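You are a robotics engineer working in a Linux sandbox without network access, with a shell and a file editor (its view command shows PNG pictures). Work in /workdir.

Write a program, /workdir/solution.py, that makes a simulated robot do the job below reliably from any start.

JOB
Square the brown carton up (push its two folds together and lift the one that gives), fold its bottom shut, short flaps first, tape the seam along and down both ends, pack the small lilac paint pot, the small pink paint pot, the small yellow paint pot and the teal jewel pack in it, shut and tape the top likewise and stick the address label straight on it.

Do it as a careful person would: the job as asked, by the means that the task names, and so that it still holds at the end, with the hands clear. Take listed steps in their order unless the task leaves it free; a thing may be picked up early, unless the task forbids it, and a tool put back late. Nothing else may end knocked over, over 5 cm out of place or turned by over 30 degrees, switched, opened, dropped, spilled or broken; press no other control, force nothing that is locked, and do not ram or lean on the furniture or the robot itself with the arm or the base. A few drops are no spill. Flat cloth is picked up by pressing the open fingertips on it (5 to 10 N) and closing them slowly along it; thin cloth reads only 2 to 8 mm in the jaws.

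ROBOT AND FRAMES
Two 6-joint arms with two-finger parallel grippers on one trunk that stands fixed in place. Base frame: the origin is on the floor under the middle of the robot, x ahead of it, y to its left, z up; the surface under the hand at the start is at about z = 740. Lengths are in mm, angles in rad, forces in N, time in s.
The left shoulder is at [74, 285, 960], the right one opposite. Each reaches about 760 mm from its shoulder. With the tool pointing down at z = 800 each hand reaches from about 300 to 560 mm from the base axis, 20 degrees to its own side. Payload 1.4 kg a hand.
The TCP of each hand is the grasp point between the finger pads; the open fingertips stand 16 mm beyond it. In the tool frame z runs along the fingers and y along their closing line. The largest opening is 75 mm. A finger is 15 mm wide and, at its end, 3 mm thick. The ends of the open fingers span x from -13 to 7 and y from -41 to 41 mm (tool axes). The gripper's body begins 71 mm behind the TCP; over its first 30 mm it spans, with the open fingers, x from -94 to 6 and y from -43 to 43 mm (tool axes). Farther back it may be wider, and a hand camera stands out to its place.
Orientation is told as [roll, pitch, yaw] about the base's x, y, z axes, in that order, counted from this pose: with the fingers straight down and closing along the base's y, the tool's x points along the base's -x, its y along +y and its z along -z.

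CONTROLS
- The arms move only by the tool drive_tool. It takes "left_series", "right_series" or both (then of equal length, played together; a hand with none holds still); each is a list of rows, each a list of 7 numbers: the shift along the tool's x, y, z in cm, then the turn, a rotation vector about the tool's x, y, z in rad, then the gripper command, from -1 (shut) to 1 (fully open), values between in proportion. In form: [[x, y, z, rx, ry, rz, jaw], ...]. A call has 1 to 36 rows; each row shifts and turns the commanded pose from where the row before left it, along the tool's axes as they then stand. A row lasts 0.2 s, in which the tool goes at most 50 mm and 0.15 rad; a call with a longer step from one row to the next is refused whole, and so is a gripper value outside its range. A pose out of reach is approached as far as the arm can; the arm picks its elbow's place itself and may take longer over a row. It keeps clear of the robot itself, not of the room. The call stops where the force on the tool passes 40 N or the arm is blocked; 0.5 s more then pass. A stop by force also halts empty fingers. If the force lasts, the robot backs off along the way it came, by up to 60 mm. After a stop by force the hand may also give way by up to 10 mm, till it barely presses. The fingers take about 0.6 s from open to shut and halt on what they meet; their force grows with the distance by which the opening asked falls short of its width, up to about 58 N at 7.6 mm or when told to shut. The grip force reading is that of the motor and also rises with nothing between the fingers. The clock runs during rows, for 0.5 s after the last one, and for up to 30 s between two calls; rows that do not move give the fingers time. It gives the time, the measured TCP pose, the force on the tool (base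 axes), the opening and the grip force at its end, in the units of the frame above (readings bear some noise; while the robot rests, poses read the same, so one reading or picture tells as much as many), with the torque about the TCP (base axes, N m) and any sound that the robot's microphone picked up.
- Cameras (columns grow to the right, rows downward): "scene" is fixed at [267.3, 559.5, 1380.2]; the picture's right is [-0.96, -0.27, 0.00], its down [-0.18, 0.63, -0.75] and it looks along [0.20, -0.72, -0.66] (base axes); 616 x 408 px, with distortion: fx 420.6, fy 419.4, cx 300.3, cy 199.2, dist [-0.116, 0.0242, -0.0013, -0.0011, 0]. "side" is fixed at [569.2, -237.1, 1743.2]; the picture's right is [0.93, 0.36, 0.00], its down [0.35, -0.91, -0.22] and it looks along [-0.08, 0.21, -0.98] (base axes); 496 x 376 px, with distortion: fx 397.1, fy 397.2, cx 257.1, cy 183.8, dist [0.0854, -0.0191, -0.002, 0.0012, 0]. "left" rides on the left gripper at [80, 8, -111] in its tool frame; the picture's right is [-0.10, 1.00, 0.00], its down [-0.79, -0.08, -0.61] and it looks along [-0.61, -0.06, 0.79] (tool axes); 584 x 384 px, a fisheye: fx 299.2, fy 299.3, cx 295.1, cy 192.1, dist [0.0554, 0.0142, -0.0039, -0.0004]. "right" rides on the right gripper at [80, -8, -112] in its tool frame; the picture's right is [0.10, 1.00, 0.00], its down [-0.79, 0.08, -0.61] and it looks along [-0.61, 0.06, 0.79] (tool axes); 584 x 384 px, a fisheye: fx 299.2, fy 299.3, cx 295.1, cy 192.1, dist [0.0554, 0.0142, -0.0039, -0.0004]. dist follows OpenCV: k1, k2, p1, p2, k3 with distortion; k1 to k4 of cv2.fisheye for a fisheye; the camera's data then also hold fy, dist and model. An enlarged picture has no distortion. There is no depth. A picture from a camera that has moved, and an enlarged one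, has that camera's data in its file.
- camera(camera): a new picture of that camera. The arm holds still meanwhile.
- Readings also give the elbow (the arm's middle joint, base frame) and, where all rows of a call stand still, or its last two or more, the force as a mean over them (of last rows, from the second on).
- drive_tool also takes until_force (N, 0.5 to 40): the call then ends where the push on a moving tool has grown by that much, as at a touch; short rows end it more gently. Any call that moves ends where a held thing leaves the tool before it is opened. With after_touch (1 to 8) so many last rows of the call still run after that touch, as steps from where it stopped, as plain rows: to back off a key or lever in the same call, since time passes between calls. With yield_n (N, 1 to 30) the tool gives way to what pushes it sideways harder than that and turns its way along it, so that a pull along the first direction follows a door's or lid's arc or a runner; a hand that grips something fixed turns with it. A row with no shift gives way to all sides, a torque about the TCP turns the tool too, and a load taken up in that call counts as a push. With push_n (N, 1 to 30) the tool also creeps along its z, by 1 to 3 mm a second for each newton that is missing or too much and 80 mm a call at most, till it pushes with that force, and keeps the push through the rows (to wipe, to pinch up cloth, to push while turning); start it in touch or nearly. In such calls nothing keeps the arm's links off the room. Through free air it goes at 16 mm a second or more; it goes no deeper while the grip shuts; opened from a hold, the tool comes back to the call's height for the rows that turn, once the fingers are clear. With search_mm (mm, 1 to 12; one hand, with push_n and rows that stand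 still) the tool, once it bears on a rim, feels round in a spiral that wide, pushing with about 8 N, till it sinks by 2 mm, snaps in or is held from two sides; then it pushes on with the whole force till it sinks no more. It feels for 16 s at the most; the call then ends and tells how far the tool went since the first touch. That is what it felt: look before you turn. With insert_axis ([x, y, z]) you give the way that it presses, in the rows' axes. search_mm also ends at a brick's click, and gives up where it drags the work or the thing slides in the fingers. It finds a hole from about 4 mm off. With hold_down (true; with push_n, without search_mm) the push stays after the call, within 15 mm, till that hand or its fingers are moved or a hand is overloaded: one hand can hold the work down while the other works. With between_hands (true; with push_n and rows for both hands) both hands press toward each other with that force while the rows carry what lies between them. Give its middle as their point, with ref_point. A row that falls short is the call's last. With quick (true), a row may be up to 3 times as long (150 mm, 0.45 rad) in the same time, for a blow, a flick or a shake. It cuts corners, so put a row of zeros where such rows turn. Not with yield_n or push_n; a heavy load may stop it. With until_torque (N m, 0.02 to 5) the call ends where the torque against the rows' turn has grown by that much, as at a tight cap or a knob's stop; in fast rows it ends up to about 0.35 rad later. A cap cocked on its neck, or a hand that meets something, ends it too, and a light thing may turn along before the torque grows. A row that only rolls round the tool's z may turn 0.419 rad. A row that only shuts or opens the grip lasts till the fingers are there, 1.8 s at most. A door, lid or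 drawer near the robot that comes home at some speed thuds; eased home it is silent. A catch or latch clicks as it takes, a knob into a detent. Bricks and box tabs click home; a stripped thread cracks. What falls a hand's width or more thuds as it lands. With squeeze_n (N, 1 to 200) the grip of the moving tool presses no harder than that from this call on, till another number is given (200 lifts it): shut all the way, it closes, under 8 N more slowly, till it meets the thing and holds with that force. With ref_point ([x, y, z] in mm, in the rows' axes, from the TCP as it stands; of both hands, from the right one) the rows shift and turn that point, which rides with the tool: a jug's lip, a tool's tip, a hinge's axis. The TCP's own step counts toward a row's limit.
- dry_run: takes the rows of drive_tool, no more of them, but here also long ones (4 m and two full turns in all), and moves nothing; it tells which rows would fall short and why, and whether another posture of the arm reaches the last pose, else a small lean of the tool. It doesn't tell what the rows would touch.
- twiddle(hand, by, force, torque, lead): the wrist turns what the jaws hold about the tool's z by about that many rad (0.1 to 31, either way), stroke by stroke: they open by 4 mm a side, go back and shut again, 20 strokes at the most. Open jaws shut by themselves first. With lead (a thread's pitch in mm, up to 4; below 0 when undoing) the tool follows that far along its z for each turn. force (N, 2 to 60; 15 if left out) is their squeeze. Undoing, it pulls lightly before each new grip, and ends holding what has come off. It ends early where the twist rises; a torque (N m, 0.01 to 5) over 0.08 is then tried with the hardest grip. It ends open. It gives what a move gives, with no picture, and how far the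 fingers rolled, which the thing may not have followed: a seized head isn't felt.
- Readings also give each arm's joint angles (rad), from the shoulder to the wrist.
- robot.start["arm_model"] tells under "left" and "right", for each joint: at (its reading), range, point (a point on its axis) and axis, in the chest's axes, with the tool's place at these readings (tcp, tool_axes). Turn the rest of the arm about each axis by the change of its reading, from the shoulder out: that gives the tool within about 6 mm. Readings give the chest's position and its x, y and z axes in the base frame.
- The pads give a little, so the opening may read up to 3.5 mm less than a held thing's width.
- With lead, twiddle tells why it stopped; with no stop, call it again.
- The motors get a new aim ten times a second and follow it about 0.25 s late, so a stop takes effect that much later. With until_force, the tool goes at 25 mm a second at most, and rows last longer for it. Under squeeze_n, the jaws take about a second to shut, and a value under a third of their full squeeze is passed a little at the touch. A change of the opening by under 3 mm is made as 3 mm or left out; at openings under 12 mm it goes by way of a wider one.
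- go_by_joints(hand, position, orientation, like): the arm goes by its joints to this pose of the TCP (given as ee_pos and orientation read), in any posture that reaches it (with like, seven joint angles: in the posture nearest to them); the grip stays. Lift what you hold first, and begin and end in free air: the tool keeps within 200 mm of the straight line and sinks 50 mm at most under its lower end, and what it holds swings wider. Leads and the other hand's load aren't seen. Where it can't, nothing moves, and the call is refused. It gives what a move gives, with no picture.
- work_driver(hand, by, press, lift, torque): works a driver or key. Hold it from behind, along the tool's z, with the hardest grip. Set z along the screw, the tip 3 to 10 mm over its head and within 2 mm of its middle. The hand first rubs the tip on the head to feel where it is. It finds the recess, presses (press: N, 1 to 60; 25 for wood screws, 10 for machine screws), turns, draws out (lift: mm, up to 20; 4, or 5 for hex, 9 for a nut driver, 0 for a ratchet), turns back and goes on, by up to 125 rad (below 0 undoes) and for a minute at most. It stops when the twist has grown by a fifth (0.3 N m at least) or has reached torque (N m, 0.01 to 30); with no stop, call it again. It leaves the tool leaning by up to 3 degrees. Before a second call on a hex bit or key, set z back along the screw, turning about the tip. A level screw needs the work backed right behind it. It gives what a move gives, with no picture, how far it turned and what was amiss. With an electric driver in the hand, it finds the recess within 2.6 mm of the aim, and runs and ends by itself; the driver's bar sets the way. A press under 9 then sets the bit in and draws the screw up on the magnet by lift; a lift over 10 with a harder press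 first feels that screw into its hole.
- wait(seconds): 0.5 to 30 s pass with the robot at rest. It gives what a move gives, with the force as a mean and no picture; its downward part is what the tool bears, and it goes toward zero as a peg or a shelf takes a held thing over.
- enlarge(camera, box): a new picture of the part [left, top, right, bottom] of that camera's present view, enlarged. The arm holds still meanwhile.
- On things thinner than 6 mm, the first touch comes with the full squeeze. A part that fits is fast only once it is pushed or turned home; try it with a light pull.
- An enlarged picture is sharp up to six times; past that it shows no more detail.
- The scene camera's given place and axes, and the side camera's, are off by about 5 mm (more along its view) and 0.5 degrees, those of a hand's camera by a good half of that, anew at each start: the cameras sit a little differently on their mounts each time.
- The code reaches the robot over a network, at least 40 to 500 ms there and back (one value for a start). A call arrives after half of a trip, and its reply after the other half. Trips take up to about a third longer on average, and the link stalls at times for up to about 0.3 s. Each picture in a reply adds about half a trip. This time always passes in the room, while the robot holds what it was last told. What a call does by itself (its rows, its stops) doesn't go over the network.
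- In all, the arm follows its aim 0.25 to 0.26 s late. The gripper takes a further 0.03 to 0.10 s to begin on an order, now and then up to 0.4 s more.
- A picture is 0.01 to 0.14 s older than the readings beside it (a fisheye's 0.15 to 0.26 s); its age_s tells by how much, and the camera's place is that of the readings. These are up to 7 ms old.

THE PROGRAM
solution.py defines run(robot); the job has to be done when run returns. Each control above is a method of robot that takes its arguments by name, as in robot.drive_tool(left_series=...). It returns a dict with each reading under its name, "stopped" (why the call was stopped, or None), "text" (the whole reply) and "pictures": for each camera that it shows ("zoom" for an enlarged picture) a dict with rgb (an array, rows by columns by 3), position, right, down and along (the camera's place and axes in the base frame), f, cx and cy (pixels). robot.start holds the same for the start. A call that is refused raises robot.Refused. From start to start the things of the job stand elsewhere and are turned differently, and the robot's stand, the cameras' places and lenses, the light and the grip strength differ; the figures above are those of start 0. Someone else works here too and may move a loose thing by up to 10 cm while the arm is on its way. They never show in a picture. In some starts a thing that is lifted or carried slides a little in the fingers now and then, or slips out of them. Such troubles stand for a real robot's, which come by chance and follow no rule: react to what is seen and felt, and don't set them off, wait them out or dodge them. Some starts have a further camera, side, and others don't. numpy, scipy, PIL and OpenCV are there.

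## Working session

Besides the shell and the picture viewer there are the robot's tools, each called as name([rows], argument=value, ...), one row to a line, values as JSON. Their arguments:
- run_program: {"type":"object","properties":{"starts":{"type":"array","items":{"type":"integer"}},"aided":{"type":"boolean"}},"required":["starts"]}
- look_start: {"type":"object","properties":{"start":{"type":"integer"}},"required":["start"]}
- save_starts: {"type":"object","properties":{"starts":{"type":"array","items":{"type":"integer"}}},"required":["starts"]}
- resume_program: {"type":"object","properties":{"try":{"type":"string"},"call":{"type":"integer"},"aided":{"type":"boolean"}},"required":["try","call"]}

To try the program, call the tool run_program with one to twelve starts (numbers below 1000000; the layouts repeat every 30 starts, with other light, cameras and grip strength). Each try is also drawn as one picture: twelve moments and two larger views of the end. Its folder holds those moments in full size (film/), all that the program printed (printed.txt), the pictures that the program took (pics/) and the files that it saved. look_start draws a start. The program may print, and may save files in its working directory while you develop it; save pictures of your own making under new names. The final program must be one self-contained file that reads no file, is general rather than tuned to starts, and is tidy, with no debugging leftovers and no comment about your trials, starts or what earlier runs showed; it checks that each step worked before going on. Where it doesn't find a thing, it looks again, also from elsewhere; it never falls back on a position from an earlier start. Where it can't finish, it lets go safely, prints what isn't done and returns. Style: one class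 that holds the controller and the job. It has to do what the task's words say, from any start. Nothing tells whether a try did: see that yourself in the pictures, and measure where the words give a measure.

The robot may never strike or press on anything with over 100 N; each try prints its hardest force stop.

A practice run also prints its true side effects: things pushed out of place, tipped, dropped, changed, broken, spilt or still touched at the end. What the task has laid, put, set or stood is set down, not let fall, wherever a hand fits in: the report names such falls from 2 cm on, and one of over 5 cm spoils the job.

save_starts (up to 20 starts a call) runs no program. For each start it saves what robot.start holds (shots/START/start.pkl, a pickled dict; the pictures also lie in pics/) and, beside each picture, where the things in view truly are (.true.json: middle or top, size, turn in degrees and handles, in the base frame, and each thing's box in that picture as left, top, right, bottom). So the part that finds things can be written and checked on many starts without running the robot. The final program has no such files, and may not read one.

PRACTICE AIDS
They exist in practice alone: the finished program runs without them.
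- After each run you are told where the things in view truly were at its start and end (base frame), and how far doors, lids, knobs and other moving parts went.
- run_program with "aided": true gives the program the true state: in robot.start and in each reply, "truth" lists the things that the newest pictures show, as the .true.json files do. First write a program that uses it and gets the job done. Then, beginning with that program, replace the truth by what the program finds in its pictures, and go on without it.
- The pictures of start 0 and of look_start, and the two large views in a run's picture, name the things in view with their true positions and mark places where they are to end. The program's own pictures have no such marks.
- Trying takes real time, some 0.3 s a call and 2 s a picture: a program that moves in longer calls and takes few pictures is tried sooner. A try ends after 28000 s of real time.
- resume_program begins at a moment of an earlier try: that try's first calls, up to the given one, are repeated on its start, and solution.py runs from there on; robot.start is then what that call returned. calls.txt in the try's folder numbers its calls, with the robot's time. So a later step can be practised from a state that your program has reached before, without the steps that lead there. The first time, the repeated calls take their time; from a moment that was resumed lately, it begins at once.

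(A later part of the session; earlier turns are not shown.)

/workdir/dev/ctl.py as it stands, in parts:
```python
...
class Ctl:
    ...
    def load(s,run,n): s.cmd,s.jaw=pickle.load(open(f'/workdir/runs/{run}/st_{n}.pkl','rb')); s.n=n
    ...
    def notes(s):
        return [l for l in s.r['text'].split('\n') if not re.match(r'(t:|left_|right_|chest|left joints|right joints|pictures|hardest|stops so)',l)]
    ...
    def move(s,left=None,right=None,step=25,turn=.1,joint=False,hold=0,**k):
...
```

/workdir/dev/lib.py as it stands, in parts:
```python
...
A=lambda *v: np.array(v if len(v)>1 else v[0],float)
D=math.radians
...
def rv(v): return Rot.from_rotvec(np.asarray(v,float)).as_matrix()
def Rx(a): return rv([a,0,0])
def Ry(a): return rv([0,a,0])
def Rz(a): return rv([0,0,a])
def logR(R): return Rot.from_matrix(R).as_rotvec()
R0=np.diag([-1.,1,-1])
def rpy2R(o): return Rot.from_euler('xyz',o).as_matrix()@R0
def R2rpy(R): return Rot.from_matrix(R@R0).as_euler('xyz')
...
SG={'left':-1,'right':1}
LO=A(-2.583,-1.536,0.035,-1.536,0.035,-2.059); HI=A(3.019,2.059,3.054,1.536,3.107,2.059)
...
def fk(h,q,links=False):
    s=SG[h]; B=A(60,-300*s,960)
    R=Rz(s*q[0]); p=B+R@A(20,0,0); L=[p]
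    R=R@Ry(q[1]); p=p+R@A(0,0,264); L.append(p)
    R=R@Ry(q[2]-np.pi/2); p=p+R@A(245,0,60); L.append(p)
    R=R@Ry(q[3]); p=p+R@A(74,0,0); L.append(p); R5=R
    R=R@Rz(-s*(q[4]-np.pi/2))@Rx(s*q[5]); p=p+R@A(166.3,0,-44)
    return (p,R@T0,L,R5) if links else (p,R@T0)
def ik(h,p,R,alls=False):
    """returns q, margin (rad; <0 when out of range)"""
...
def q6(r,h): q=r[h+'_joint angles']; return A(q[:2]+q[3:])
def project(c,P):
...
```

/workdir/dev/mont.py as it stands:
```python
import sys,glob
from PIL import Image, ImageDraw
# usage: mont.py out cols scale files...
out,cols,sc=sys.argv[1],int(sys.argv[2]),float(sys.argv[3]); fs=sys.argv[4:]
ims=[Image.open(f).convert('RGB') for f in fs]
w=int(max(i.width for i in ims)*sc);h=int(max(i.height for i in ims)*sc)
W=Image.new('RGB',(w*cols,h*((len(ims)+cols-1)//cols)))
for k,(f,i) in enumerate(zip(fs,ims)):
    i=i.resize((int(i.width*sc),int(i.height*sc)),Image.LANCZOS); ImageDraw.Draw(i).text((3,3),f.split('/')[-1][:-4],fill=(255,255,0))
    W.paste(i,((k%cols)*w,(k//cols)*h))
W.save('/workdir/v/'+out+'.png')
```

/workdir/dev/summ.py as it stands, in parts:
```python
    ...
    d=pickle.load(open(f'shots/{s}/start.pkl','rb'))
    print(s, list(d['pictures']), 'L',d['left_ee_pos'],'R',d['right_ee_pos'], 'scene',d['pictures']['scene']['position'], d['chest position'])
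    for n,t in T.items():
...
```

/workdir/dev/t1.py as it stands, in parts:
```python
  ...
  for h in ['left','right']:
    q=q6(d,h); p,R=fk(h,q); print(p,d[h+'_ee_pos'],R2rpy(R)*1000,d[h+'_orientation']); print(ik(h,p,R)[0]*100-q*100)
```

```bash
cd /workdir; grep -v '   T:' runs/007_start0/printed.txt | head -14; python3 dev/mont.py a 3 1 $(ls runs/007_start0/pics/*.png | grep -v 000_ | head -3)
```

```text
#1 l at [438.4 235.3 870.4] err [ 1.7  0.7 10.4] rot [ 1.3 -0.5  1.3] F [0.  1.  1.1] w 0.0 44.6
#1 r at [ 432.  -183.6  861.5] err [-10.2  -2.8   1.5] rot [-1.9  0.9  0.9] F [-6.5 -0.4 -0.2] w 0.0 44.9
#2 l at [452.4 233.2 786.5] err [-4.1  4.3  6.5] rot [0.6 0.7 0.4] F [-4.9  0.4  0. ] w 0.0 44.8
#2 r at [ 442.6 -179.   789.7] err [ 0.2 -3.2  9.7] rot [-1.  -0.7  0.6] F [0.4 0.3 1.9] w 0.0 44.6
#3 l at [462.1 232.7 757.6] err [0. 0. 0.] rot [0. 0. 0.] F [0.2 0.2 0.7] w 0.0 43.8 stopped in row 12 (left hand): the force on the tool changed by as much as was asked; the commanded pose now lies on the row's line, as far along as the tool got
#4 r at [ 452.3 -177.7  768.4] err [0. 0. 0.] rot [0. 0. 0.] F [-1.6  0.7  3.2] w 0.0 44.9 stopped in row 12 (right hand): the force on the tool changed by as much as was asked; the commanded pose now lies on the row's line, as far along as the tool got
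== saved at call 7
#8 l at [459.1 217.2 757.9] err [3.1 3.3 0.2] rot [ 0.5 -0.5 -0.2] F [1.9 0.3 0.2] w 0.0 44.5
#8 r at [ 449.5 -168.4  769.1] err [ 6.6 -5.6  0.7] rot [-0.7 -1.8  0.2] F [ 0.  -1.2  1.4] w 0.0 44.7
#9 r at [ 437.8 -159.7  771.6] err [ -5.4  -6.3 -14.5] rot [-1.   1.   0.2] F [ 0.  -0.7 -2. ] w 0.0 44.9
#10 r at [ 438.2 -155.8  785.4] err [ -5.1  -6.1 -16. ] rot [-1.   1.2  0.2] F [-1.1 -0.6 -1.3] w 0.0 44.7
#11 r at [ 438.1 -146.3  805.1] err [ -5.5  -5.5 -17.2] rot [-0.8  1.3  0.2] F [-1.2 -0.4 -2.1] w 0.0 44.8
#12 r at [ 438.8 -132.9  824.1] err [ -5.3  -5.2 -17.4] rot [-0.8  1.6  0.2] F [-0.6 -0.7 -2.2] w 0.0 44.9
#13 r at [ 440.8 -105.2  848.1] err [ -4.2  -3.9 -18. ] rot [-0.4  1.6  0.4] F [-0.3 -1.  -3.5] w 0.0 44.3
```

View /workdir/v/a.png

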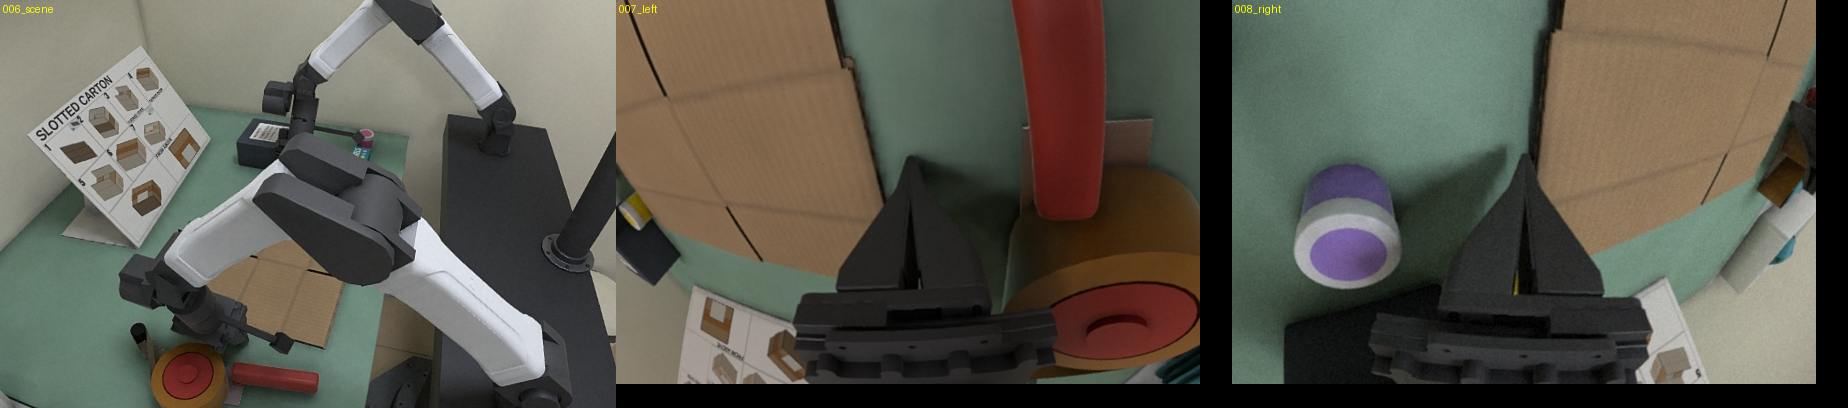

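```bash
cd /workdir; cat > solution.py <<'E'
import sys; sys.path.insert(0,'/workdir/dev')
from ctl import *
def run(robot):
    s=Ctl(robot); s.verbose=False
    rng=np.random.default_rng(1); data=[]
    for k in range(8):
        T={}
        for h in H:
            while True:
                p=A(rng.uniform(330,560),-SG[h]*rng.uniform(170,300),rng.uniform(900,1050))
                R=Rz(D(rng.uniform(-20,20)))@Ry(D(-rng.uniform(10,75)))@Rz(D(rng.uniform(-70,70)))@R0
                if ik(h,p,R)[1]>.3: break
            T[h]=(p,R,1)
        s.move(**T,joint=True)
        q0={h:ik(h,*T[h][:2])[0] for h in H}
        for j in range(9):
            prev={h:(ik(h,*s.cmd[h])[0],q6(s.r,h)) for h in H}
            q={h:q0[h]+rng.uniform(-1,1,6)*A(.07,.07,.07,.15,.15,.2) for h in H}
            s.move(**{h:fk(h,q[h]) for h in H},joint=True,hold=0 if j%2 else 3)
            for h in H: data.append((h,j%2,*prev[h],q[h],q6(s.r,h),A(s.r[h+'_ft_force']),A(s.r[h+'_torque'])))
            if s.notes(): print(s.notes())
    pickle.dump(data,open('fr.pkl','wb'))
E
```

```text
(no output)
```

run_program(starts=[0,1,33])

```text
start 0: the program ran to its end; ended at 146 s after 80 calls; force stops 0; side effects: none; picture: runs/008_start0/film.png
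truly, at the start (base frame, mm): brown carton middle [452.0, 99.0, 742.0], turned -92.0 degrees; small lilac paint pot middle [462.0, -262.0, 759.0], turned 104.0 degrees; brown carton inside top [407.0, 101.0, 818.0], turned -92.0 degrees; small pink paint pot middle [363.0, -410.0, 759.0], turned 37.0 degrees; small yellow paint pot middle [531.0, -185.0, 759.0], turned -12.0 degrees; teal jewel pack middle [364.0, -325.0, 753.0], turned -93.0 degrees; address label middle [574.0, -289.0, 815.0], turned -91.0 degrees; brown carton back bottom flap middle [358.0, -47.0, 751.0], turned to 0.0 degrees (shut 90.0, open 0.0); brown carton front bottom flap middle [363.0, 102.0, 742.0], turned to 0.0 degrees (shut 90.0, open 0.0); brown carton right bottom flap middle [361.0, -83.0, 744.0], turned to -0.0 degrees (shut 90.0, open 0.0); brown carton left bottom flap middle [368.0, 137.0, 748.0], turned to 0.0 degrees (shut 90.0, open 0.0); brown carton back wall middle [447.0, -50.0, 751.0], turned to 178.0 degrees (shut 90.0, open 0.0); brown carton left wall middle [453.0, 135.0, 748.0], turned to 2.0 degrees (shut 90.0, open 0.0); brown carton back top flap middle [536.0, -53.0, 751.0], turned to 0.0 degrees (shut 90.0, open 0.0); brown carton front top flap middle [541.0, 96.0, 742.0], turned to 0.0 degrees (shut 90.0, open 0.0); brown carton left top flap middle [538.0, 132.0, 748.0], turned to 0.0 degrees (shut 90.0, open 0.0)
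truly, at the end (base frame, mm): brown carton middle [452.0, 99.0, 742.0], turned -92.0 degrees; small lilac paint pot middle [462.0, -262.0, 759.0], turned 104.0 degrees; brown carton inside top [407.0, 101.0, 818.0], turned -92.0 degrees; small pink paint pot middle [363.0, -410.0, 759.0], turned 37.0 degrees; small yellow paint pot middle [531.0, -185.0, 759.0], turned -12.0 degrees; teal jewel pack middle [364.0, -325.0, 753.0], turned -93.0 degrees; address label middle [574.0, -289.0, 815.0], turned -91.0 degrees; label feeder middle [600.0, -289.0, 777.0], turned -91.0 degrees; brown carton left bottom flap middle [368.0, 137.0, 748.0], turned to 0.0 degrees (shut 90.0, open 0.0); brown carton front bottom flap middle [363.0, 102.0, 742.0], turned to 0.0 degrees (shut 90.0, open 0.0); brown carton left wall middle [453.0, 135.0, 748.0], turned to 2.0 degrees (shut 90.0, open 0.0); red tape gun middle [473.0, 321.0, 769.0], turned 7.0 degrees; brown carton back top flap middle [536.0, -53.0, 751.0], turned to 0.0 degrees (shut 90.0, open 0.0); brown carton back wall middle [447.0, -50.0, 751.0], turned to 178.0 degrees (shut 90.0, open 0.0); brown carton left top flap middle [538.0, 132.0, 748.0], turned to 0.0 degrees (shut 90.0, open 0.0); brown carton front top flap middle [541.0, 96.0, 742.0], turned to 0.0 degrees (shut 90.0, open 0.0)
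truly, parts that move: brown carton back bottom flap turns from 90 (shut) to 0 (open) degrees: 0 at the start, 0 to 0 on the way, 0 at the end; brown carton front bottom flap turns from 90 (shut) to 0 (open) degrees: 0 at the start, 0 to 0 on the way, 0 at the end; brown carton right bottom flap turns from 90 (shut) to 0 (open) degrees: -0 at the start, -0 to -0 on the way, -0 at the end; brown carton left bottom flap turns from 90 (shut) to 0 (open) degrees: 0 at the start, 0 to 0 on the way, 0 at the end; brown carton back wall turns from 90 (shut) to 0 (open) degrees: 178 at the start, 178 to 178 on the way, 178 at the end; brown carton left wall turns from 90 (shut) to 0 (open) degrees: 2 at the start, 2 to 2 on the way, 2 at the end; brown carton back top flap turns from 90 (shut) to 0 (open) degrees: 0 at the start, 0 to 0 on the way, 0 at the end; brown carton front top flap turns from 90 (shut) to 0 (open) degrees: 0 at the start, 0 to 0 on the way, 0 at the end

start 1: the program ran to its end; ended at 159 s after 80 calls; force stops 0; side effects: none; picture: runs/008_start1/film.png
truly, at the start (base frame, mm): brown carton middle [515.0, 31.0, 742.0], turned -119.0 degrees; small lilac paint pot middle [593.0, -219.0, 759.0], turned 5.0 degrees; brown carton inside top [476.0, 52.0, 818.0], turned -119.0 degrees; small pink paint pot middle [360.0, -230.0, 759.0], turned -63.0 degrees; small yellow paint pot middle [394.0, -416.0, 759.0], turned 32.0 degrees; teal jewel pack middle [297.0, -333.0, 753.0], turned 39.0 degrees; address label middle [562.0, -359.0, 815.0], turned -59.0 degrees; brown carton back bottom flap middle [365.0, -58.0, 751.0], turned to 0.0 degrees (shut 90.0, open 0.0); brown carton right bottom flap middle [352.0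, -91.0, 744.0], turned to -0.0 degrees (shut 90.0, open 0.0); brown carton front bottom flap middle [437.0, 73.0, 742.0], turned to 0.0 degrees (shut 90.0, open 0.0); brown carton back wall middle [443.0, -101.0, 751.0], turned to 178.0 degrees (shut 90.0, open 0.0); brown carton right wall middle [426.0, -132.0, 744.0], turned to 2.0 degrees (shut 90.0, open 0.0); brown carton left bottom flap middle [458.0, 102.0, 748.0], turned to 0.0 degrees (shut 90.0, open 0.0); brown carton left wall middle [532.0, 61.0, 748.0], turned to 2.0 degrees (shut 90.0, open 0.0); brown carton back top flap middle [521.0, -143.0, 751.0], turned to 0.0 degrees (shut 90.0, open 0.0); red tape gun middle [392.0, 268.0, 769.0], turned 14.0 degrees
truly, at the end (base frame, mm): brown carton middle [515.0, 31.0, 742.0], turned -119.0 degrees; small lilac paint pot middle [593.0, -219.0, 759.0], turned 5.0 degrees; brown carton inside top [476.0, 52.0, 818.0], turned -119.0 degrees; small pink paint pot middle [360.0, -230.0, 759.0], turned -63.0 degrees; small yellow paint pot middle [394.0, -416.0, 759.0], turned 32.0 degrees; teal jewel pack middle [297.0, -333.0, 753.0], turned 39.0 degrees; address label middle [562.0, -359.0, 815.0], turned -59.0 degrees; label feeder middle [584.0, -345.0, 777.0], turned -59.0 degrees; brown carton right top flap middle [501.0, -172.0, 744.0], turned to -0.0 degrees (shut 90.0, open 0.0); red tape gun middle [392.0, 268.0, 769.0], turned 14.0 degrees; brown carton back top flap middle [521.0, -143.0, 751.0], turned to 0.0 degrees (shut 90.0, open 0.0); brown carton back wall middle [443.0, -101.0, 751.0], turned to 178.0 degrees (shut 90.0, open 0.0); brown carton left bottom flap middle [458.0, 102.0, 748.0], turned to 0.0 degrees (shut 90.0, open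 0.0); brown carton front bottom flap middle [437.0, 73.0, 742.0], turned to 0.0 degrees (shut 90.0, open 0.0); brown carton back bottom flap middle [365.0, -58.0, 751.0], turned to 0.0 degrees (shut 90.0, open 0.0); brown carton left wall middle [532.0, 61.0, 748.0], turned to 2.0 degrees (shut 90.0, open 0.0)
truly, parts that move: brown carton back bottom flap turns from 90 (shut) to 0 (open) degrees: 0 at the start, 0 to 0 on the way, 0 at the end; brown carton right bottom flap turns from 90 (shut) to 0 (open) degrees: -0 at the start, -0 to -0 on the way, -0 at the end; brown carton front bottom flap turns from 90 (shut) to 0 (open) degrees: 0 at the start, 0 to 0 on the way, 0 at the end; brown carton back wall turns from 90 (shut) to 0 (open) degrees: 178 at the start, 178 to 178 on the way, 178 at the end; brown carton right wall turns from 90 (shut) to 0 (open) degrees: 2 at the start, 2 to 2 on the way, 2 at the end; brown carton left bottom flap turns from 90 (shut) to 0 (open) degrees: 0 at the start, 0 to 0 on the way, 0 at the end; brown carton left wall turns from 90 (shut) to 0 (open) degrees: 2 at the start, 2 to 2 on the way, 2 at the end; brown carton back top flap turns from 90 (shut) to 0 (open) degrees: 0 at the start, 0 to 0 on the way, 0 at the end

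start 33: the program ran to its end; ended at 148 s after 80 calls; force stops 0; side effects: none; picture: runs/008_start33/film.png
truly, at the start (base frame, mm): brown carton middle [462.0, 19.0, 742.0], turned -74.0 degrees; small lilac paint pot middle [311.0, -366.0, 759.0], turned -4.0 degrees; brown carton inside top [419.0, 6.0, 818.0], turned -74.0 degrees; small pink paint pot middle [309.0, -106.0, 759.0], turned 124.0 degrees; small yellow paint pot middle [409.0, -323.0, 759.0], turned -69.0 degrees; teal jewel pack middle [489.0, -413.0, 753.0], turned 106.0 degrees; address label middle [599.0, -373.0, 815.0], turned -57.0 degrees; brown carton left bottom flap middle [371.0, 29.0, 748.0], turned to 0.0 degrees (shut 90.0, open 0.0); brown carton front bottom flap middle [377.0, -6.0, 742.0], turned to 0.0 degrees (shut 90.0, open 0.0); brown carton left wall middle [452.0, 52.0, 748.0], turned to 2.0 degrees (shut 90.0, open 0.0); brown carton right bottom flap middle [431.0, -183.0, 744.0], turned to -0.0 degrees (shut 90.0, open 0.0); brown carton back bottom flap middle [418.0, -150.0, 751.0], turned to 0.0 degrees (shut 90.0, open 0.0); brown carton left top flap middle [534.0, 76.0, 748.0], turned to 0.0 degrees (shut 90.0, open 0.0); brown carton back wall middle [503.0, -126.0, 751.0], turned to 178.0 degrees (shut 90.0, open 0.0); brown carton front top flap middle [547.0, 43.0, 742.0], turned to 0.0 degrees (shut 90.0, open 0.0); brown carton back top flap middle [589.0, -101.0, 751.0], turned to 0.0 degrees (shut 90.0, open 0.0)
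truly, at the end (base frame, mm): brown carton middle [462.0, 19.0, 742.0], turned -74.0 degrees; small lilac paint pot middle [311.0, -366.0, 759.0], turned -4.0 degrees; brown carton inside top [419.0, 6.0, 818.0], turned -74.0 degrees; small pink paint pot middle [309.0, -106.0, 759.0], turned 124.0 degrees; small yellow paint pot middle [409.0, -323.0, 759.0], turned -69.0 degrees; teal jewel pack middle [489.0, -413.0, 753.0], turned 106.0 degrees; address label middle [599.0, -373.0, 815.0], turned -57.0 degrees; label feeder middle [621.0, -359.0, 777.0], turned -57.0 degrees; brown carton back wall middle [503.0, -126.0, 751.0], turned to 178.0 degrees (shut 90.0, open 0.0); brown carton back bottom flap middle [418.0, -150.0, 751.0], turned to 0.0 degrees (shut 90.0, open 0.0); brown carton back top flap middle [589.0, -101.0, 751.0], turned to 0.0 degrees (shut 90.0, open 0.0); red tape gun middle [500.0, 276.0, 769.0], turned 13.0 degrees; brown carton left bottom flap middle [371.0, 29.0, 748.0], turned to 0.0 degrees (shut 90.0, open 0.0); brown carton left wall middle [452.0, 52.0, 748.0], turned to 2.0 degrees (shut 90.0, open 0.0); brown carton front bottom flap middle [377.0, -6.0, 742.0], turned to 0.0 degrees (shut 90.0, open 0.0); brown carton left top flap middle [534.0, 76.0, 748.0], turned to 0.0 degrees (shut 90.0, open 0.0)
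truly, parts that move: brown carton left bottom flap turns from 90 (shut) to 0 (open) degrees: 0 at the start, 0 to 0 on the way, 0 at the end; brown carton front bottom flap turns from 90 (shut) to 0 (open) degrees: 0 at the start, 0 to 0 on the way, 0 at the end; brown carton left wall turns from 90 (shut) to 0 (open) degrees: 2 at the start, 2 to 2 on the way, 2 at the end; brown carton right bottom flap turns from 90 (shut) to 0 (open) degrees: -0 at the start, -0 to -0 on the way, -0 at the end; brown carton back bottom flap turns from 90 (shut) to 0 (open) degrees: 0 at the start, 0 to 0 on the way, 0 at the end; brown carton left top flap turns from 90 (shut) to 0 (open) degrees: 0 at the start, 0 to 0 on the way, 0 at the end; brown carton back wall turns from 90 (shut) to 0 (open) degrees: 178 at the start, 178 to 178 on the way, 178 at the end; brown carton front top flap turns from 90 (shut) to 0 (open) degrees: 0 at the start, 0 to 0 on the way, 0 at the end
```

```bash
cd /workdir/dev; cat > plot.py <<'E'
import numpy as np, cv2
def plots(name,panels,cols=3,w=400,h=260):
    rows=(len(panels)+cols-1)//cols; im=np.full((h*rows,w*cols,3),255,np.uint8)
    C=[(200,0,0),(0,0,220),(0,150,0),(0,140,220),(160,0,160),(0,0,0)]
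    for k,(title,series) in enumerate(panels):
        ox,oy=(k%cols)*w,(k//cols)*h
        X=np.concatenate([s[0] for s in series]);Y=np.concatenate([s[1] for s in series])
        x0,x1,y0,y1=X.min(),X.max()+1e-9,Y.min(),Y.max()+1e-9
        f=lambda x,y:(int(ox+45+(x-x0)/(x1-x0)*(w-55)),int(oy+h-20-(y-y0)/(y1-y0)*(h-40)))
        if y0<0<y1: cv2.line(im,f(x0,0),f(x1,0),(200,200,200))
        if x0<0<x1: cv2.line(im,f(0,y0),f(0,y1),(200,200,200))
        for i,s in enumerate(series):
            for x,y in zip(*s[:2]): cv2.circle(im,f(x,y),2,C[i%6],-1)
        t=lambda s,p:cv2.putText(im,s,p,0,.4,(0,0,0),1,cv2.LINE_AA)
        t(title,(ox+60,oy+12));t('%.3g'%y1,(ox,oy+24));t('%.3g'%y0,(ox,oy+h-20));t('%.3g'%x0,(ox+40,oy+h-5));t('%.3g'%x1,(ox+w-45,oy+h-5))
    cv2.imwrite(f'/workdir/v/{name}.png',im)
E
cat > t4.py <<'E'
from lib import *; from plot import *; import pickle
P=[]
for h in ['left','right']:
  for j in range(6):
    S=[]
    for st in [0,1,33]:
        d=[x for x in pickle.load(open(f'../runs/008_start{st}/fr.pkl','rb')) if x[0]==h]
        S.append((np.array([x[4][j]-x[3][j] for x in d]),np.array([x[4][j]-x[5][j] for x in d])*1000))
    P.append((f'{h} J{j} lag(mrad) vs cmd-prev meas',S))
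plots('a',P,cols=3)
E
python3 t4.py
```

```text
(no output)
```

View /workdir/v/a.png

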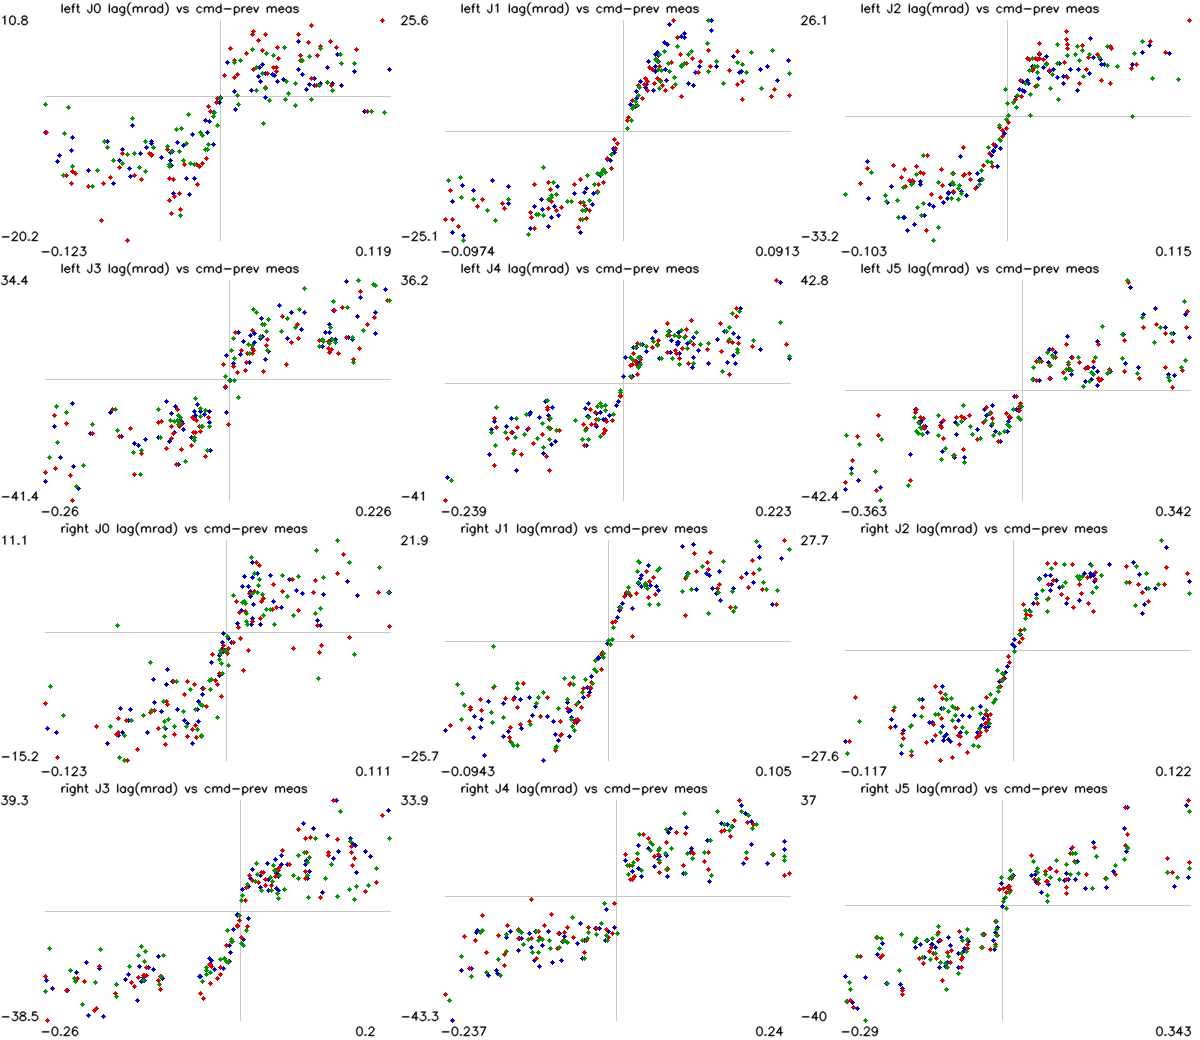

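```bash
cd /workdir/dev; cat >> lib.py <<'E'
def jac(h,q):
    p,R=fk(h,q); J=np.zeros((6,6))
    for j in range(6):
        d=np.zeros(6); d[j]=1e-5; p2,R2=fk(h,q+d); J[:3,j]=(p2-p)/1e-5/1000; J[3:,j]=logR(R2@R.T)/1e-5
    return J
E
cat > t4.py <<'E'
from lib import *; from plot import *; import pickle
P=[]
for h in ['left','right']:
  for j in range(6):
    S=[]
    for st in [0,1,33]:
        d=[x for x in pickle.load(open(f'../runs/008_start{st}/fr.pkl','rb')) if x[0]==h and x[1]==0]
        x=np.array([x[4][j]-x[5][j] for x in d]); y=np.array([(jac(h,x[5]).T@np.r_[x[6],x[7]])[j] for x in d])
        S.append((x*1000,y)); k=np.polyfit(x,y,1); print(h,j,st,np.round(k,2).tolist(),round(np.std(y-np.polyval(k,x)),3),'lag',round(np.median(abs(x))*1000,1),end=' | ')
    print()
    P.append((f'{h} J{j} tau vs lag',S))
plots('a',P,cols=3)
E
python3 t4.py
```

```text
left 0 0 [-24.02, -0.07] 0.261 lag 4.0 | left 0 1 [-34.58, -0.11] 0.316 lag 7.6 | left 0 33 [-24.25, -0.06] 0.254 lag 4.7 | 
left 1 0 [-7.77, 0.03] 0.565 lag 14.0 | left 1 1 [-7.51, 0.01] 0.649 lag 13.8 | left 1 33 [-10.46, -0.02] 0.573 lag 15.4 | 
left 2 0 [-66.51, -0.17] 0.453 lag 14.2 | left 2 1 [-75.82, 0.09] 0.524 lag 15.3 | left 2 33 [-65.85, -0.22] 0.462 lag 14.1 | 
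left 3 0 [-1.12, -0.08] 0.706 lag 13.9 | left 3 1 [-9.0, -0.08] 0.73 lag 12.9 | left 3 33 [-5.43, -0.08] 0.646 lag 13.9 | 
left 4 0 [-2.68, -0.0] 0.13 lag 10.9 | left 4 1 [-3.99, -0.01] 0.185 lag 13.1 | left 4 33 [-2.31, -0.02] 0.133 lag 12.1 | 
left 5 0 [-5.05, -0.01] 0.063 lag 9.0 | left 5 1 [-5.01, -0.0] 0.089 lag 8.7 | left 5 33 [-4.38, -0.0] 0.066 lag 10.8 | 
right 0 0 [-31.62, -0.08] 0.246 lag 5.3 | right 0 1 [-33.94, -0.14] 0.278 lag 5.8 | right 0 33 [-38.41, -0.13] 0.318 lag 5.7 | 
right 1 0 [-5.48, 0.14] 0.605 lag 13.0 | right 1 1 [-4.86, 0.1] 0.584 lag 12.5 | right 1 33 [-5.89, 0.09] 0.548 lag 11.3 | 
right 2 0 [-68.94, 0.17] 0.388 lag 16.1 | right 2 1 [-64.28, 0.07] 0.479 lag 16.8 | right 2 33 [-70.83, 0.17] 0.492 lag 15.0 | 
right 3 0 [1.76, 0.11] 0.693 lag 17.2 | right 3 1 [-0.71, 0.07] 0.701 lag 19.5 | right 3 33 [-7.43, 0.02] 0.685 lag 14.2 | 
right 4 0 [-2.86, 0.01] 0.165 lag 12.8 | right 4 1 [-3.89, 0.01] 0.166 lag 12.5 | right 4 33 [-4.44, 0.01] 0.199 lag 14.4 | 
right 5 0 [-3.17, -0.01] 0.082 lag 11.2 | right 5 1 [-2.57, -0.0] 0.073 lag 11.9 | right 5 33 [-2.72, -0.01] 0.076 lag 11.4 | 
```

```bash
cd /workdir/dev; cat > t4.py <<'E'
from lib import *; import pickle
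np.set_printoptions(precision=2)
for h in ['left','right']:
    d=[x for st in [0,1,33] for x in pickle.load(open(f'../runs/008_start{st}/fr.pkl','rb')) if x[0]==h and x[1]==0]
    L=np.array([x[4]-x[5] for x in d]); J=[jac(h,x[5]) for x in d]
    for nm,Y in [('F only',np.array([j[:3].T@x[6] for j,x in zip(J,d)])),('T only',np.array([j[3:].T@x[7] for j,x in zip(J,d)]))]:
        X=np.c_[L,np.ones(len(L))]; K=np.linalg.lstsq(X,Y,rcond=None)[0]; print(h,nm); print(K.T, (Y-X@K).std(0), Y.std(0))
E
python3 t4.py
```

```text
left F only
[[-30.47  -5.6    2.49  -0.94   1.01  -4.71  -0.11]
 [ -5.5  -12.34 -35.16   4.23  -0.61   6.48  -0.02]
 [ -5.53  18.4  -64.67   1.96  -3.36  11.26  -0.01]
 [ -3.58  21.2  -34.32   1.03  -3.02   6.97  -0.01]
 [ 14.59   1.84  -0.62  -0.46  -0.48   1.59   0.05]
 [ -4.    -1.3    1.52   0.6    0.12  -0.78  -0.01]] [0.27 0.25 0.42 0.25 0.12 0.05] [0.35 0.61 1.14 0.69 0.15 0.07]
left T only
[[-0.45  0.01 -0.16  0.11  1.8   3.06  0.01]
 [ 0.1   0.14 -0.1  -3.88 -0.33  0.45  0.01]
 [ 0.1   0.14 -0.1  -3.88 -0.33  0.45  0.01]
 [ 0.1   0.14 -0.1  -3.88 -0.33  0.45  0.01]
 [ 0.24 -0.15  0.06 -0.07 -3.67 -0.47 -0.01]
 [ 0.37 -0.22  0.07  0.42  0.35 -3.82 -0.01]] [0.03 0.03 0.03 0.03 0.02 0.03] [0.04 0.06 0.06 0.06 0.05 0.05]
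right F only
[[-34.87  -6.76   3.85   0.27   2.68  -2.66  -0.11]
 [ -6.51 -11.32 -33.41   1.87  -1.29   0.21   0.09]
 [ -0.38  18.53 -64.74  -1.66   0.15  -1.18   0.11]
 [ -0.35  19.26 -34.15  -2.02   0.08   0.38   0.07]
 [ 15.72   3.75   1.05   0.39  -2.36   0.84   0.04]
 [ -2.57  -0.37   0.57  -0.12  -0.03   0.87  -0.  ]] [0.26 0.23 0.4  0.25 0.13 0.07] [0.37 0.58 1.19 0.7  0.18 0.07]
right T only
[[-0.41  0.16 -0.24  0.01  2.34  2.3   0.01]
 [-0.21 -0.49 -0.14 -3.91  0.24  0.65 -0.01]
 [-0.21 -0.49 -0.14 -3.91  0.24  0.65 -0.01]
 [-0.21 -0.49 -0.14 -3.91  0.24  0.65 -0.01]
 [ 0.32 -0.01  0.03 -0.09 -3.82  0.45 -0.01]
 [ 0.43  0.04 -0.11  0.86 -0.01 -3.52 -0.  ]] [0.03 0.03 0.03 0.03 0.02 0.03] [0.05 0.07 0.07 0.07 0.05 0.05]
```

```bash
cd /workdir; cat > dev/ctl.py <<'E'
from lib import *
import time,re,pickle
H=('left','right')
FRIC=A(.007,.016,.018,.015,.012,.009)
LOG=open('log.txt','a')
def log(*a): print(*a,file=LOG,flush=True)
class Ctl:
    def __init__(s,robot):
        s.robot=robot; s.r=s.last=robot.start; s.n=0
        s.cmd={h:s.meas(h) for h in H}; s.goal=dict(s.cmd); s.jaw={h:s.r[h+'_width'] for h in H}
        s.bias={h:np.zeros(6) for h in H}
        s.verbose=True; s.hist={c:{k:v for k,v in p.items()} for c,p in s.r['pictures'].items() if c in('scene','side')}; s.m={}
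    def meas(s,h): return A(s.r[h+'_ee_pos']),rpy2R(s.r[h+'_orientation'])
    def F(s,h): return A(s.r.get(h+'_mean force',s.r[h+'_ft_force']))
    def save(s,name=''):
        pickle.dump((s.cmd,s.goal,s.bias,s.jaw,s.hist,s.m),open(f'st_{s.n}.pkl','wb')); log('== saved',name,'at call',s.n); print('saved',name,s.n)
    def load(s,run,n): s.cmd,s.goal,s.bias,s.jaw,s.hist,s.m=pickle.load(open(f'/workdir/runs/{run}/st_{n}.pkl','rb')); s.n=n
    def call(s,name,**k):
        r=getattr(s.robot,name)(**k); s.n+=1
        if 'left_ee_pos' in r: s.r=r
        s.last=r
        return r
    def sync(s):
        for h in H:
            p,R=s.meas(h); s.call('go_by_joints',hand=h,position=p.tolist(),orientation=R2rpy(R).tolist()); s.cmd[h]=s.goal[h]=(p,R)
    def notes(s):
        return [l for l in s.r['text'].split('\n') if not re.match(r'(t:|left_|right_|chest|left joints|right joints|pictures|hardest|stops so)',l)]
    def seg(s,h,a,b,n,joint):
        if joint:
            qa,qb=ik(h,*a)[0],ik(h,*b)[0]
            return [fk(h,qa+(qb-qa)*i/n) for i in range(1,n)]+[b]
        w=logR(a[1].T@b[1]); return [(a[0]+(b[0]-a[0])*i/n,a[1]@rv(w*i/n)) for i in range(1,n+1)]
    def move(s,left=None,right=None,step=25,turn=.1,joint=False,hold=0,**k):
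        W={h:(w if isinstance(w,list) else [w]) for h,w in (('left',left),('right',right)) if w is not None}
        N=max(map(len,W.values())); P={h:[(*s.goal[h],s.jaw[h])] for h in W}
        for i in range(N):
            T={}
            for h,w in W.items():
                t=w[min(i,len(w)-1)]; c=P[h][-1]
                T[h]=(c[0] if t[0] is None else A(t[0]),c[1] if t[1] is None else t[1],t[2] if len(t)>2 else c[2])
            n=1
            while True:
                S={h:s.seg(h,P[h][-1][:2],T[h][:2],n,joint) for h in W}
                m=max(max(np.linalg.norm(b[0]-a[0])/step,np.linalg.norm(logR(a[1].T@b[1]))/turn) for h in W for a,b in zip([P[h][-1]]+S[h],S[h]))
                if m<=1.001: break
                n=max(n+1,int(n*m))
            for h in W: P[h]+=[(*x,T[h][2]) for x in S[h]]
        C={}
        for h in W:
            P[h]+=[P[h][-1]]*hold
            Q=[ik(h,p,R) for p,R,j in P[h]]
            m=min(q[1] for q in Q[1:])
            if m<0:
                i=int(np.argmin([q[1] for q in Q])); log('!! unreachable',h,P[h][i][0],np.round(Q[i][0],2).tolist(),round(m,2))
                if m<-.05: raise RuntimeError('unreachable')
            b=s.bias[h]; C[h]=[]
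            for (qa,_),(qb,_),x in zip(Q,Q[1:],P[h][1:]):
                b=np.clip(b+4*(qb-qa),np.minimum(b,-FRIC),np.maximum(b,FRIC))
                C[h].append((*fk(h,np.clip(qb+b,LO+.004,HI-.004)),x[2],x[:2],b))
        st=s.play(C,**k)
        if s.verbose: s.report(W)
        return st
    def play(s,C,**k):
        rows={h:[] for h in C}; S={h:[] for h in C}; cur={h:s.cmd[h] for h in C}
        for i in range(len(next(iter(C.values())))):
            n=int(max(max(np.linalg.norm(C[h][i][0]-cur[h][0])/49,np.linalg.norm(logR(cur[h][1].T@C[h][i][1]))/.147) for h in C))+1
            for h in C:
                for v in s.seg(h,cur[h],C[h][i][:2],n,False):
                    u=cur[h]; rows[h].append([*map(float,u[1].T@(v[0]-u[0])/10),*map(float,logR(u[1].T@v[1])),float(np.clip(C[h][i][2]/37.5-1,-1,1))]); cur[h]=v; S[h].append((v,*C[h][i][2:]))
        L=len(next(iter(rows.values())))
        for a in range(0,L,36):
            b=min(L,a+36)
            r=s.call('drive_tool',**{h+'_series':rows[h][a:b] for h in C},**k)
            for h in C: s.cmd[h],s.jaw[h],s.goal[h],s.bias[h]=S[h][b-1]
            if r['stopped']:
                for h in C: s.cmd[h]=s.goal[h]=s.meas(h); s.bias[h]=np.zeros(6)
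                return r['stopped']
    def settle(s,*hands,tol=1.5,n=2):
        for _ in range(n):
            C={}
            for h in hands:
                p,R=s.meas(h)
                if np.linalg.norm(p-s.goal[h][0])<tol and np.linalg.norm(logR(R@s.goal[h][1].T))<.012: continue
                q=ik(h,*s.goal[h])[0]; e=q-ik(h,p,R)[0]; b=s.bias[h]
                b=np.clip(b+np.clip(3*e,np.minimum(-FRIC-b,e),np.maximum(FRIC-b,e)),-4*FRIC,4*FRIC)
                C[h]=[(*fk(h,np.clip(q+b,LO+.004,HI-.004)),s.jaw[h],s.goal[h],b)]*2
            if not C: break
            s.play(C)
            if s.verbose: s.report(C)
    def report(s,W):
        for h in W:
            p,R=s.meas(h); log(f'#{s.n}',h[0],'at',p,'err',p-s.goal[h][0],'rot',np.degrees(logR(R@s.goal[h][1].T)),'F',s.F(h),'w',s.r[h+'_width'],s.r[h+'_grasp_force'],*s.notes())
    def grip(s,h,w,**k): return s.move(**{h:(None,None,w)},hold=4,**k)
    def cam(s,c):
        r=s.call('camera',camera=c); return r['pictures'][c]
    def zoom(s,c,P,w=80):
        cam=s.hist[c] if c in s.hist else s.cam(c)
        u,v=project(cam,P)[0]; hh,ww=cam['rgb'].shape[:2]; u=np.clip(u,w,ww-w); v=np.clip(v,w*hh/ww,hh-w*hh/ww)
        r=s.call('enlarge',camera=c,box=[int(u-w),int(v-w*hh/ww),int(u+w),int(v+w*hh/ww)]); return r['pictures']['zoom']
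    def truth(s): return {t['name']:t for t in s.last.get('truth',[])}
    def angles(s):
        T=s.truth(); o=''
        for n,t in sorted(T.items(),key=lambda x:x[0].split()[::-1]):
            if 'now' in t: o+=' '+''.join(w[0] for w in n.split()[2:]).rstrip('f')+'=%d'%t['now']
        for n in ('brown carton','red tape gun'):
            if n in T: o+=f" | {n[-3:]} {T[n]['centre']} yaw {T[n]['yaw']} tilt {T[n].get('tilt')}"
        log('   T:',o.replace('.0',''))
E
cat > solution.py <<'E'
import sys; sys.path.insert(0,'/workdir/dev')
from ctl import *
def run(robot):
    s=Ctl(robot); T=s.truth(); c=T['brown carton']; Y=Rz(D(c['yaw']+90)); o=A(c['centre']); o[2]=740
    s.sync()
    P=lambda x,y,z: o+Y@A(x,y,z)
    RL=Y@Rx(D(-10))@R0; RR=Y@Rx(D(25))@R0
    s.move(left=(P(-20,135,120),RL,0),right=(P(0,-280,120),RR,0),joint=True)
    s.move(left=(P(0,128,40),RL),right=(P(0,-275,40),RR)); s.settle(*H,n=3)
    for z in range(30,-25,-6): s.move(left=(P(0,128,z),RL),right=(P(0,-275,z),RR),step=6)
    s.move(left=(P(0,128,10),RL),right=(P(0,-275,10),RR),step=6)
    s.cam('scene'); s.angles()
    s.save()
    zl=zr=10
    s.move(left=(P(0,112,zl),RL),right=(P(0,-259,zr),RR),step=5); s.angles()
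    for a in [8,15,25,35,50,65,80,90]:
        a=D(a); s.move(right=(P(0,-110-150*np.cos(a)+6,zr+150*np.sin(a)*.85),RR),step=8); s.angles()
    s.cam('scene'); s.save()
    s.move(right=(P(0,-280,170),RR)); s.angles(); s.call('wait',seconds=5); s.angles(); s.cam('scene')
E
```

```text
(no output)
```

run_program(starts=[0], aided=true)

```text
start 0: the program ran to its end; ended at 39 s after 32 calls; force stops 0; side effects: class carton left is still touched; picture: runs/009_start0/film.png
truly, at the start (base frame, mm): brown carton middle [452.0, 99.0, 742.0], turned -92.0 degrees; small lilac paint pot middle [462.0, -262.0, 759.0], turned 104.0 degrees; brown carton inside top [407.0, 101.0, 818.0], turned -92.0 degrees; small pink paint pot middle [363.0, -410.0, 759.0], turned 37.0 degrees; small yellow paint pot middle [531.0, -185.0, 759.0], turned -12.0 degrees; teal jewel pack middle [364.0, -325.0, 753.0], turned -93.0 degrees; address label middle [574.0, -289.0, 815.0], turned -91.0 degrees; brown carton back bottom flap middle [358.0, -47.0, 751.0], turned to 0.0 degrees (shut 90.0, open 0.0); brown carton front bottom flap middle [363.0, 102.0, 742.0], turned to 0.0 degrees (shut 90.0, open 0.0); brown carton right bottom flap middle [361.0, -83.0, 744.0], turned to -0.0 degrees (shut 90.0, open 0.0); brown carton left bottom flap middle [368.0, 137.0, 748.0], turned to 0.0 degrees (shut 90.0, open 0.0); brown carton back wall middle [447.0, -50.0, 751.0], turned to 178.0 degrees (shut 90.0, open 0.0); brown carton left wall middle [453.0, 135.0, 748.0], turned to 2.0 degrees (shut 90.0, open 0.0); brown carton back top flap middle [536.0, -53.0, 751.0], turned to 0.0 degrees (shut 90.0, open 0.0); brown carton front top flap middle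 [541.0, 96.0, 742.0], turned to 0.0 degrees (shut 90.0, open 0.0); brown carton left top flap middle [538.0, 132.0, 748.0], turned to 0.0 degrees (shut 90.0, open 0.0)
truly, at the end (base frame, mm): brown carton middle [454.0, 102.0, 742.0], turned -94.0 degrees; small lilac paint pot middle [462.0, -262.0, 759.0], turned 104.0 degrees; brown carton inside top [409.0, 105.0, 818.0], turned -94.0 degrees; small pink paint pot middle [363.0, -410.0, 759.0], turned 37.0 degrees; small yellow paint pot middle [531.0, -185.0, 759.0], turned -12.0 degrees; teal jewel pack middle [364.0, -325.0, 753.0], turned -93.0 degrees; address label middle [574.0, -289.0, 815.0], turned -91.0 degrees; brown carton left wall middle [456.0, 137.0, 748.0], turned to 2.0 degrees (shut 90.0, open 0.0); brown carton left top flap middle [541.0, 131.0, 748.0], turned to 0.2 degrees (shut 90.0, open 0.0); brown carton left bottom flap middle [371.0, 143.0, 748.0], turned to 0.2 degrees (shut 90.0, open 0.0); red tape gun middle [473.0, 322.0, 769.0], turned 8.0 degrees; brown carton front top flap middle [542.0, 96.0, 742.0], turned to 0.0 degrees (shut 90.0, open 0.0); brown carton front bottom flap middle [365.0, 108.0, 742.0], turned to 0.0 degrees (shut 90.0, open 0.0); brown carton right wall middle [441.0, -83.0, 744.0], turned to 2.0 degrees (shut 90.0, open 0.0); brown carton back wall middle [443.0, -47.0, 751.0], turned to 178.0 degrees (shut 90.0, open 0.0); brown carton right bottom flap middle [356.0, -77.0, 744.0], turned to -0.1 degrees (shut 90.0, open 0.0)
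truly, parts that move: brown carton back bottom flap turns from 90 (shut) to 0 (open) degrees: 0 at the start, 0 to 0.5 on the way, 0.5 at the end; brown carton front bottom flap turns from 90 (shut) to 0 (open) degrees: 0 at the start, 0 to 0 on the way, 0 at the end; brown carton right bottom flap turns from 90 (shut) to 0 (open) degrees: -0 at the start, -0.1 to -0 on the way, -0.1 at the end; brown carton left bottom flap turns from 90 (shut) to 0 (open) degrees: 0 at the start, 0 to 0.2 on the way, 0.2 at the end; brown carton back wall turns from 90 (shut) to 0 (open) degrees: 178 at the start, 178 to 178 on the way, 178 at the end; brown carton left wall turns from 90 (shut) to 0 (open) degrees: 2 at the start, 2 to 2 on the way, 2 at the end; brown carton back top flap turns from 90 (shut) to 0 (open) degrees: 0 at the start, 0 to 0.5 on the way, 0.5 at the end; brown carton front top flap turns from 90 (shut) to 0 (open) degrees: 0 at the start, 0 to 0 on the way, 0 at the end
saved  19
saved  29
```

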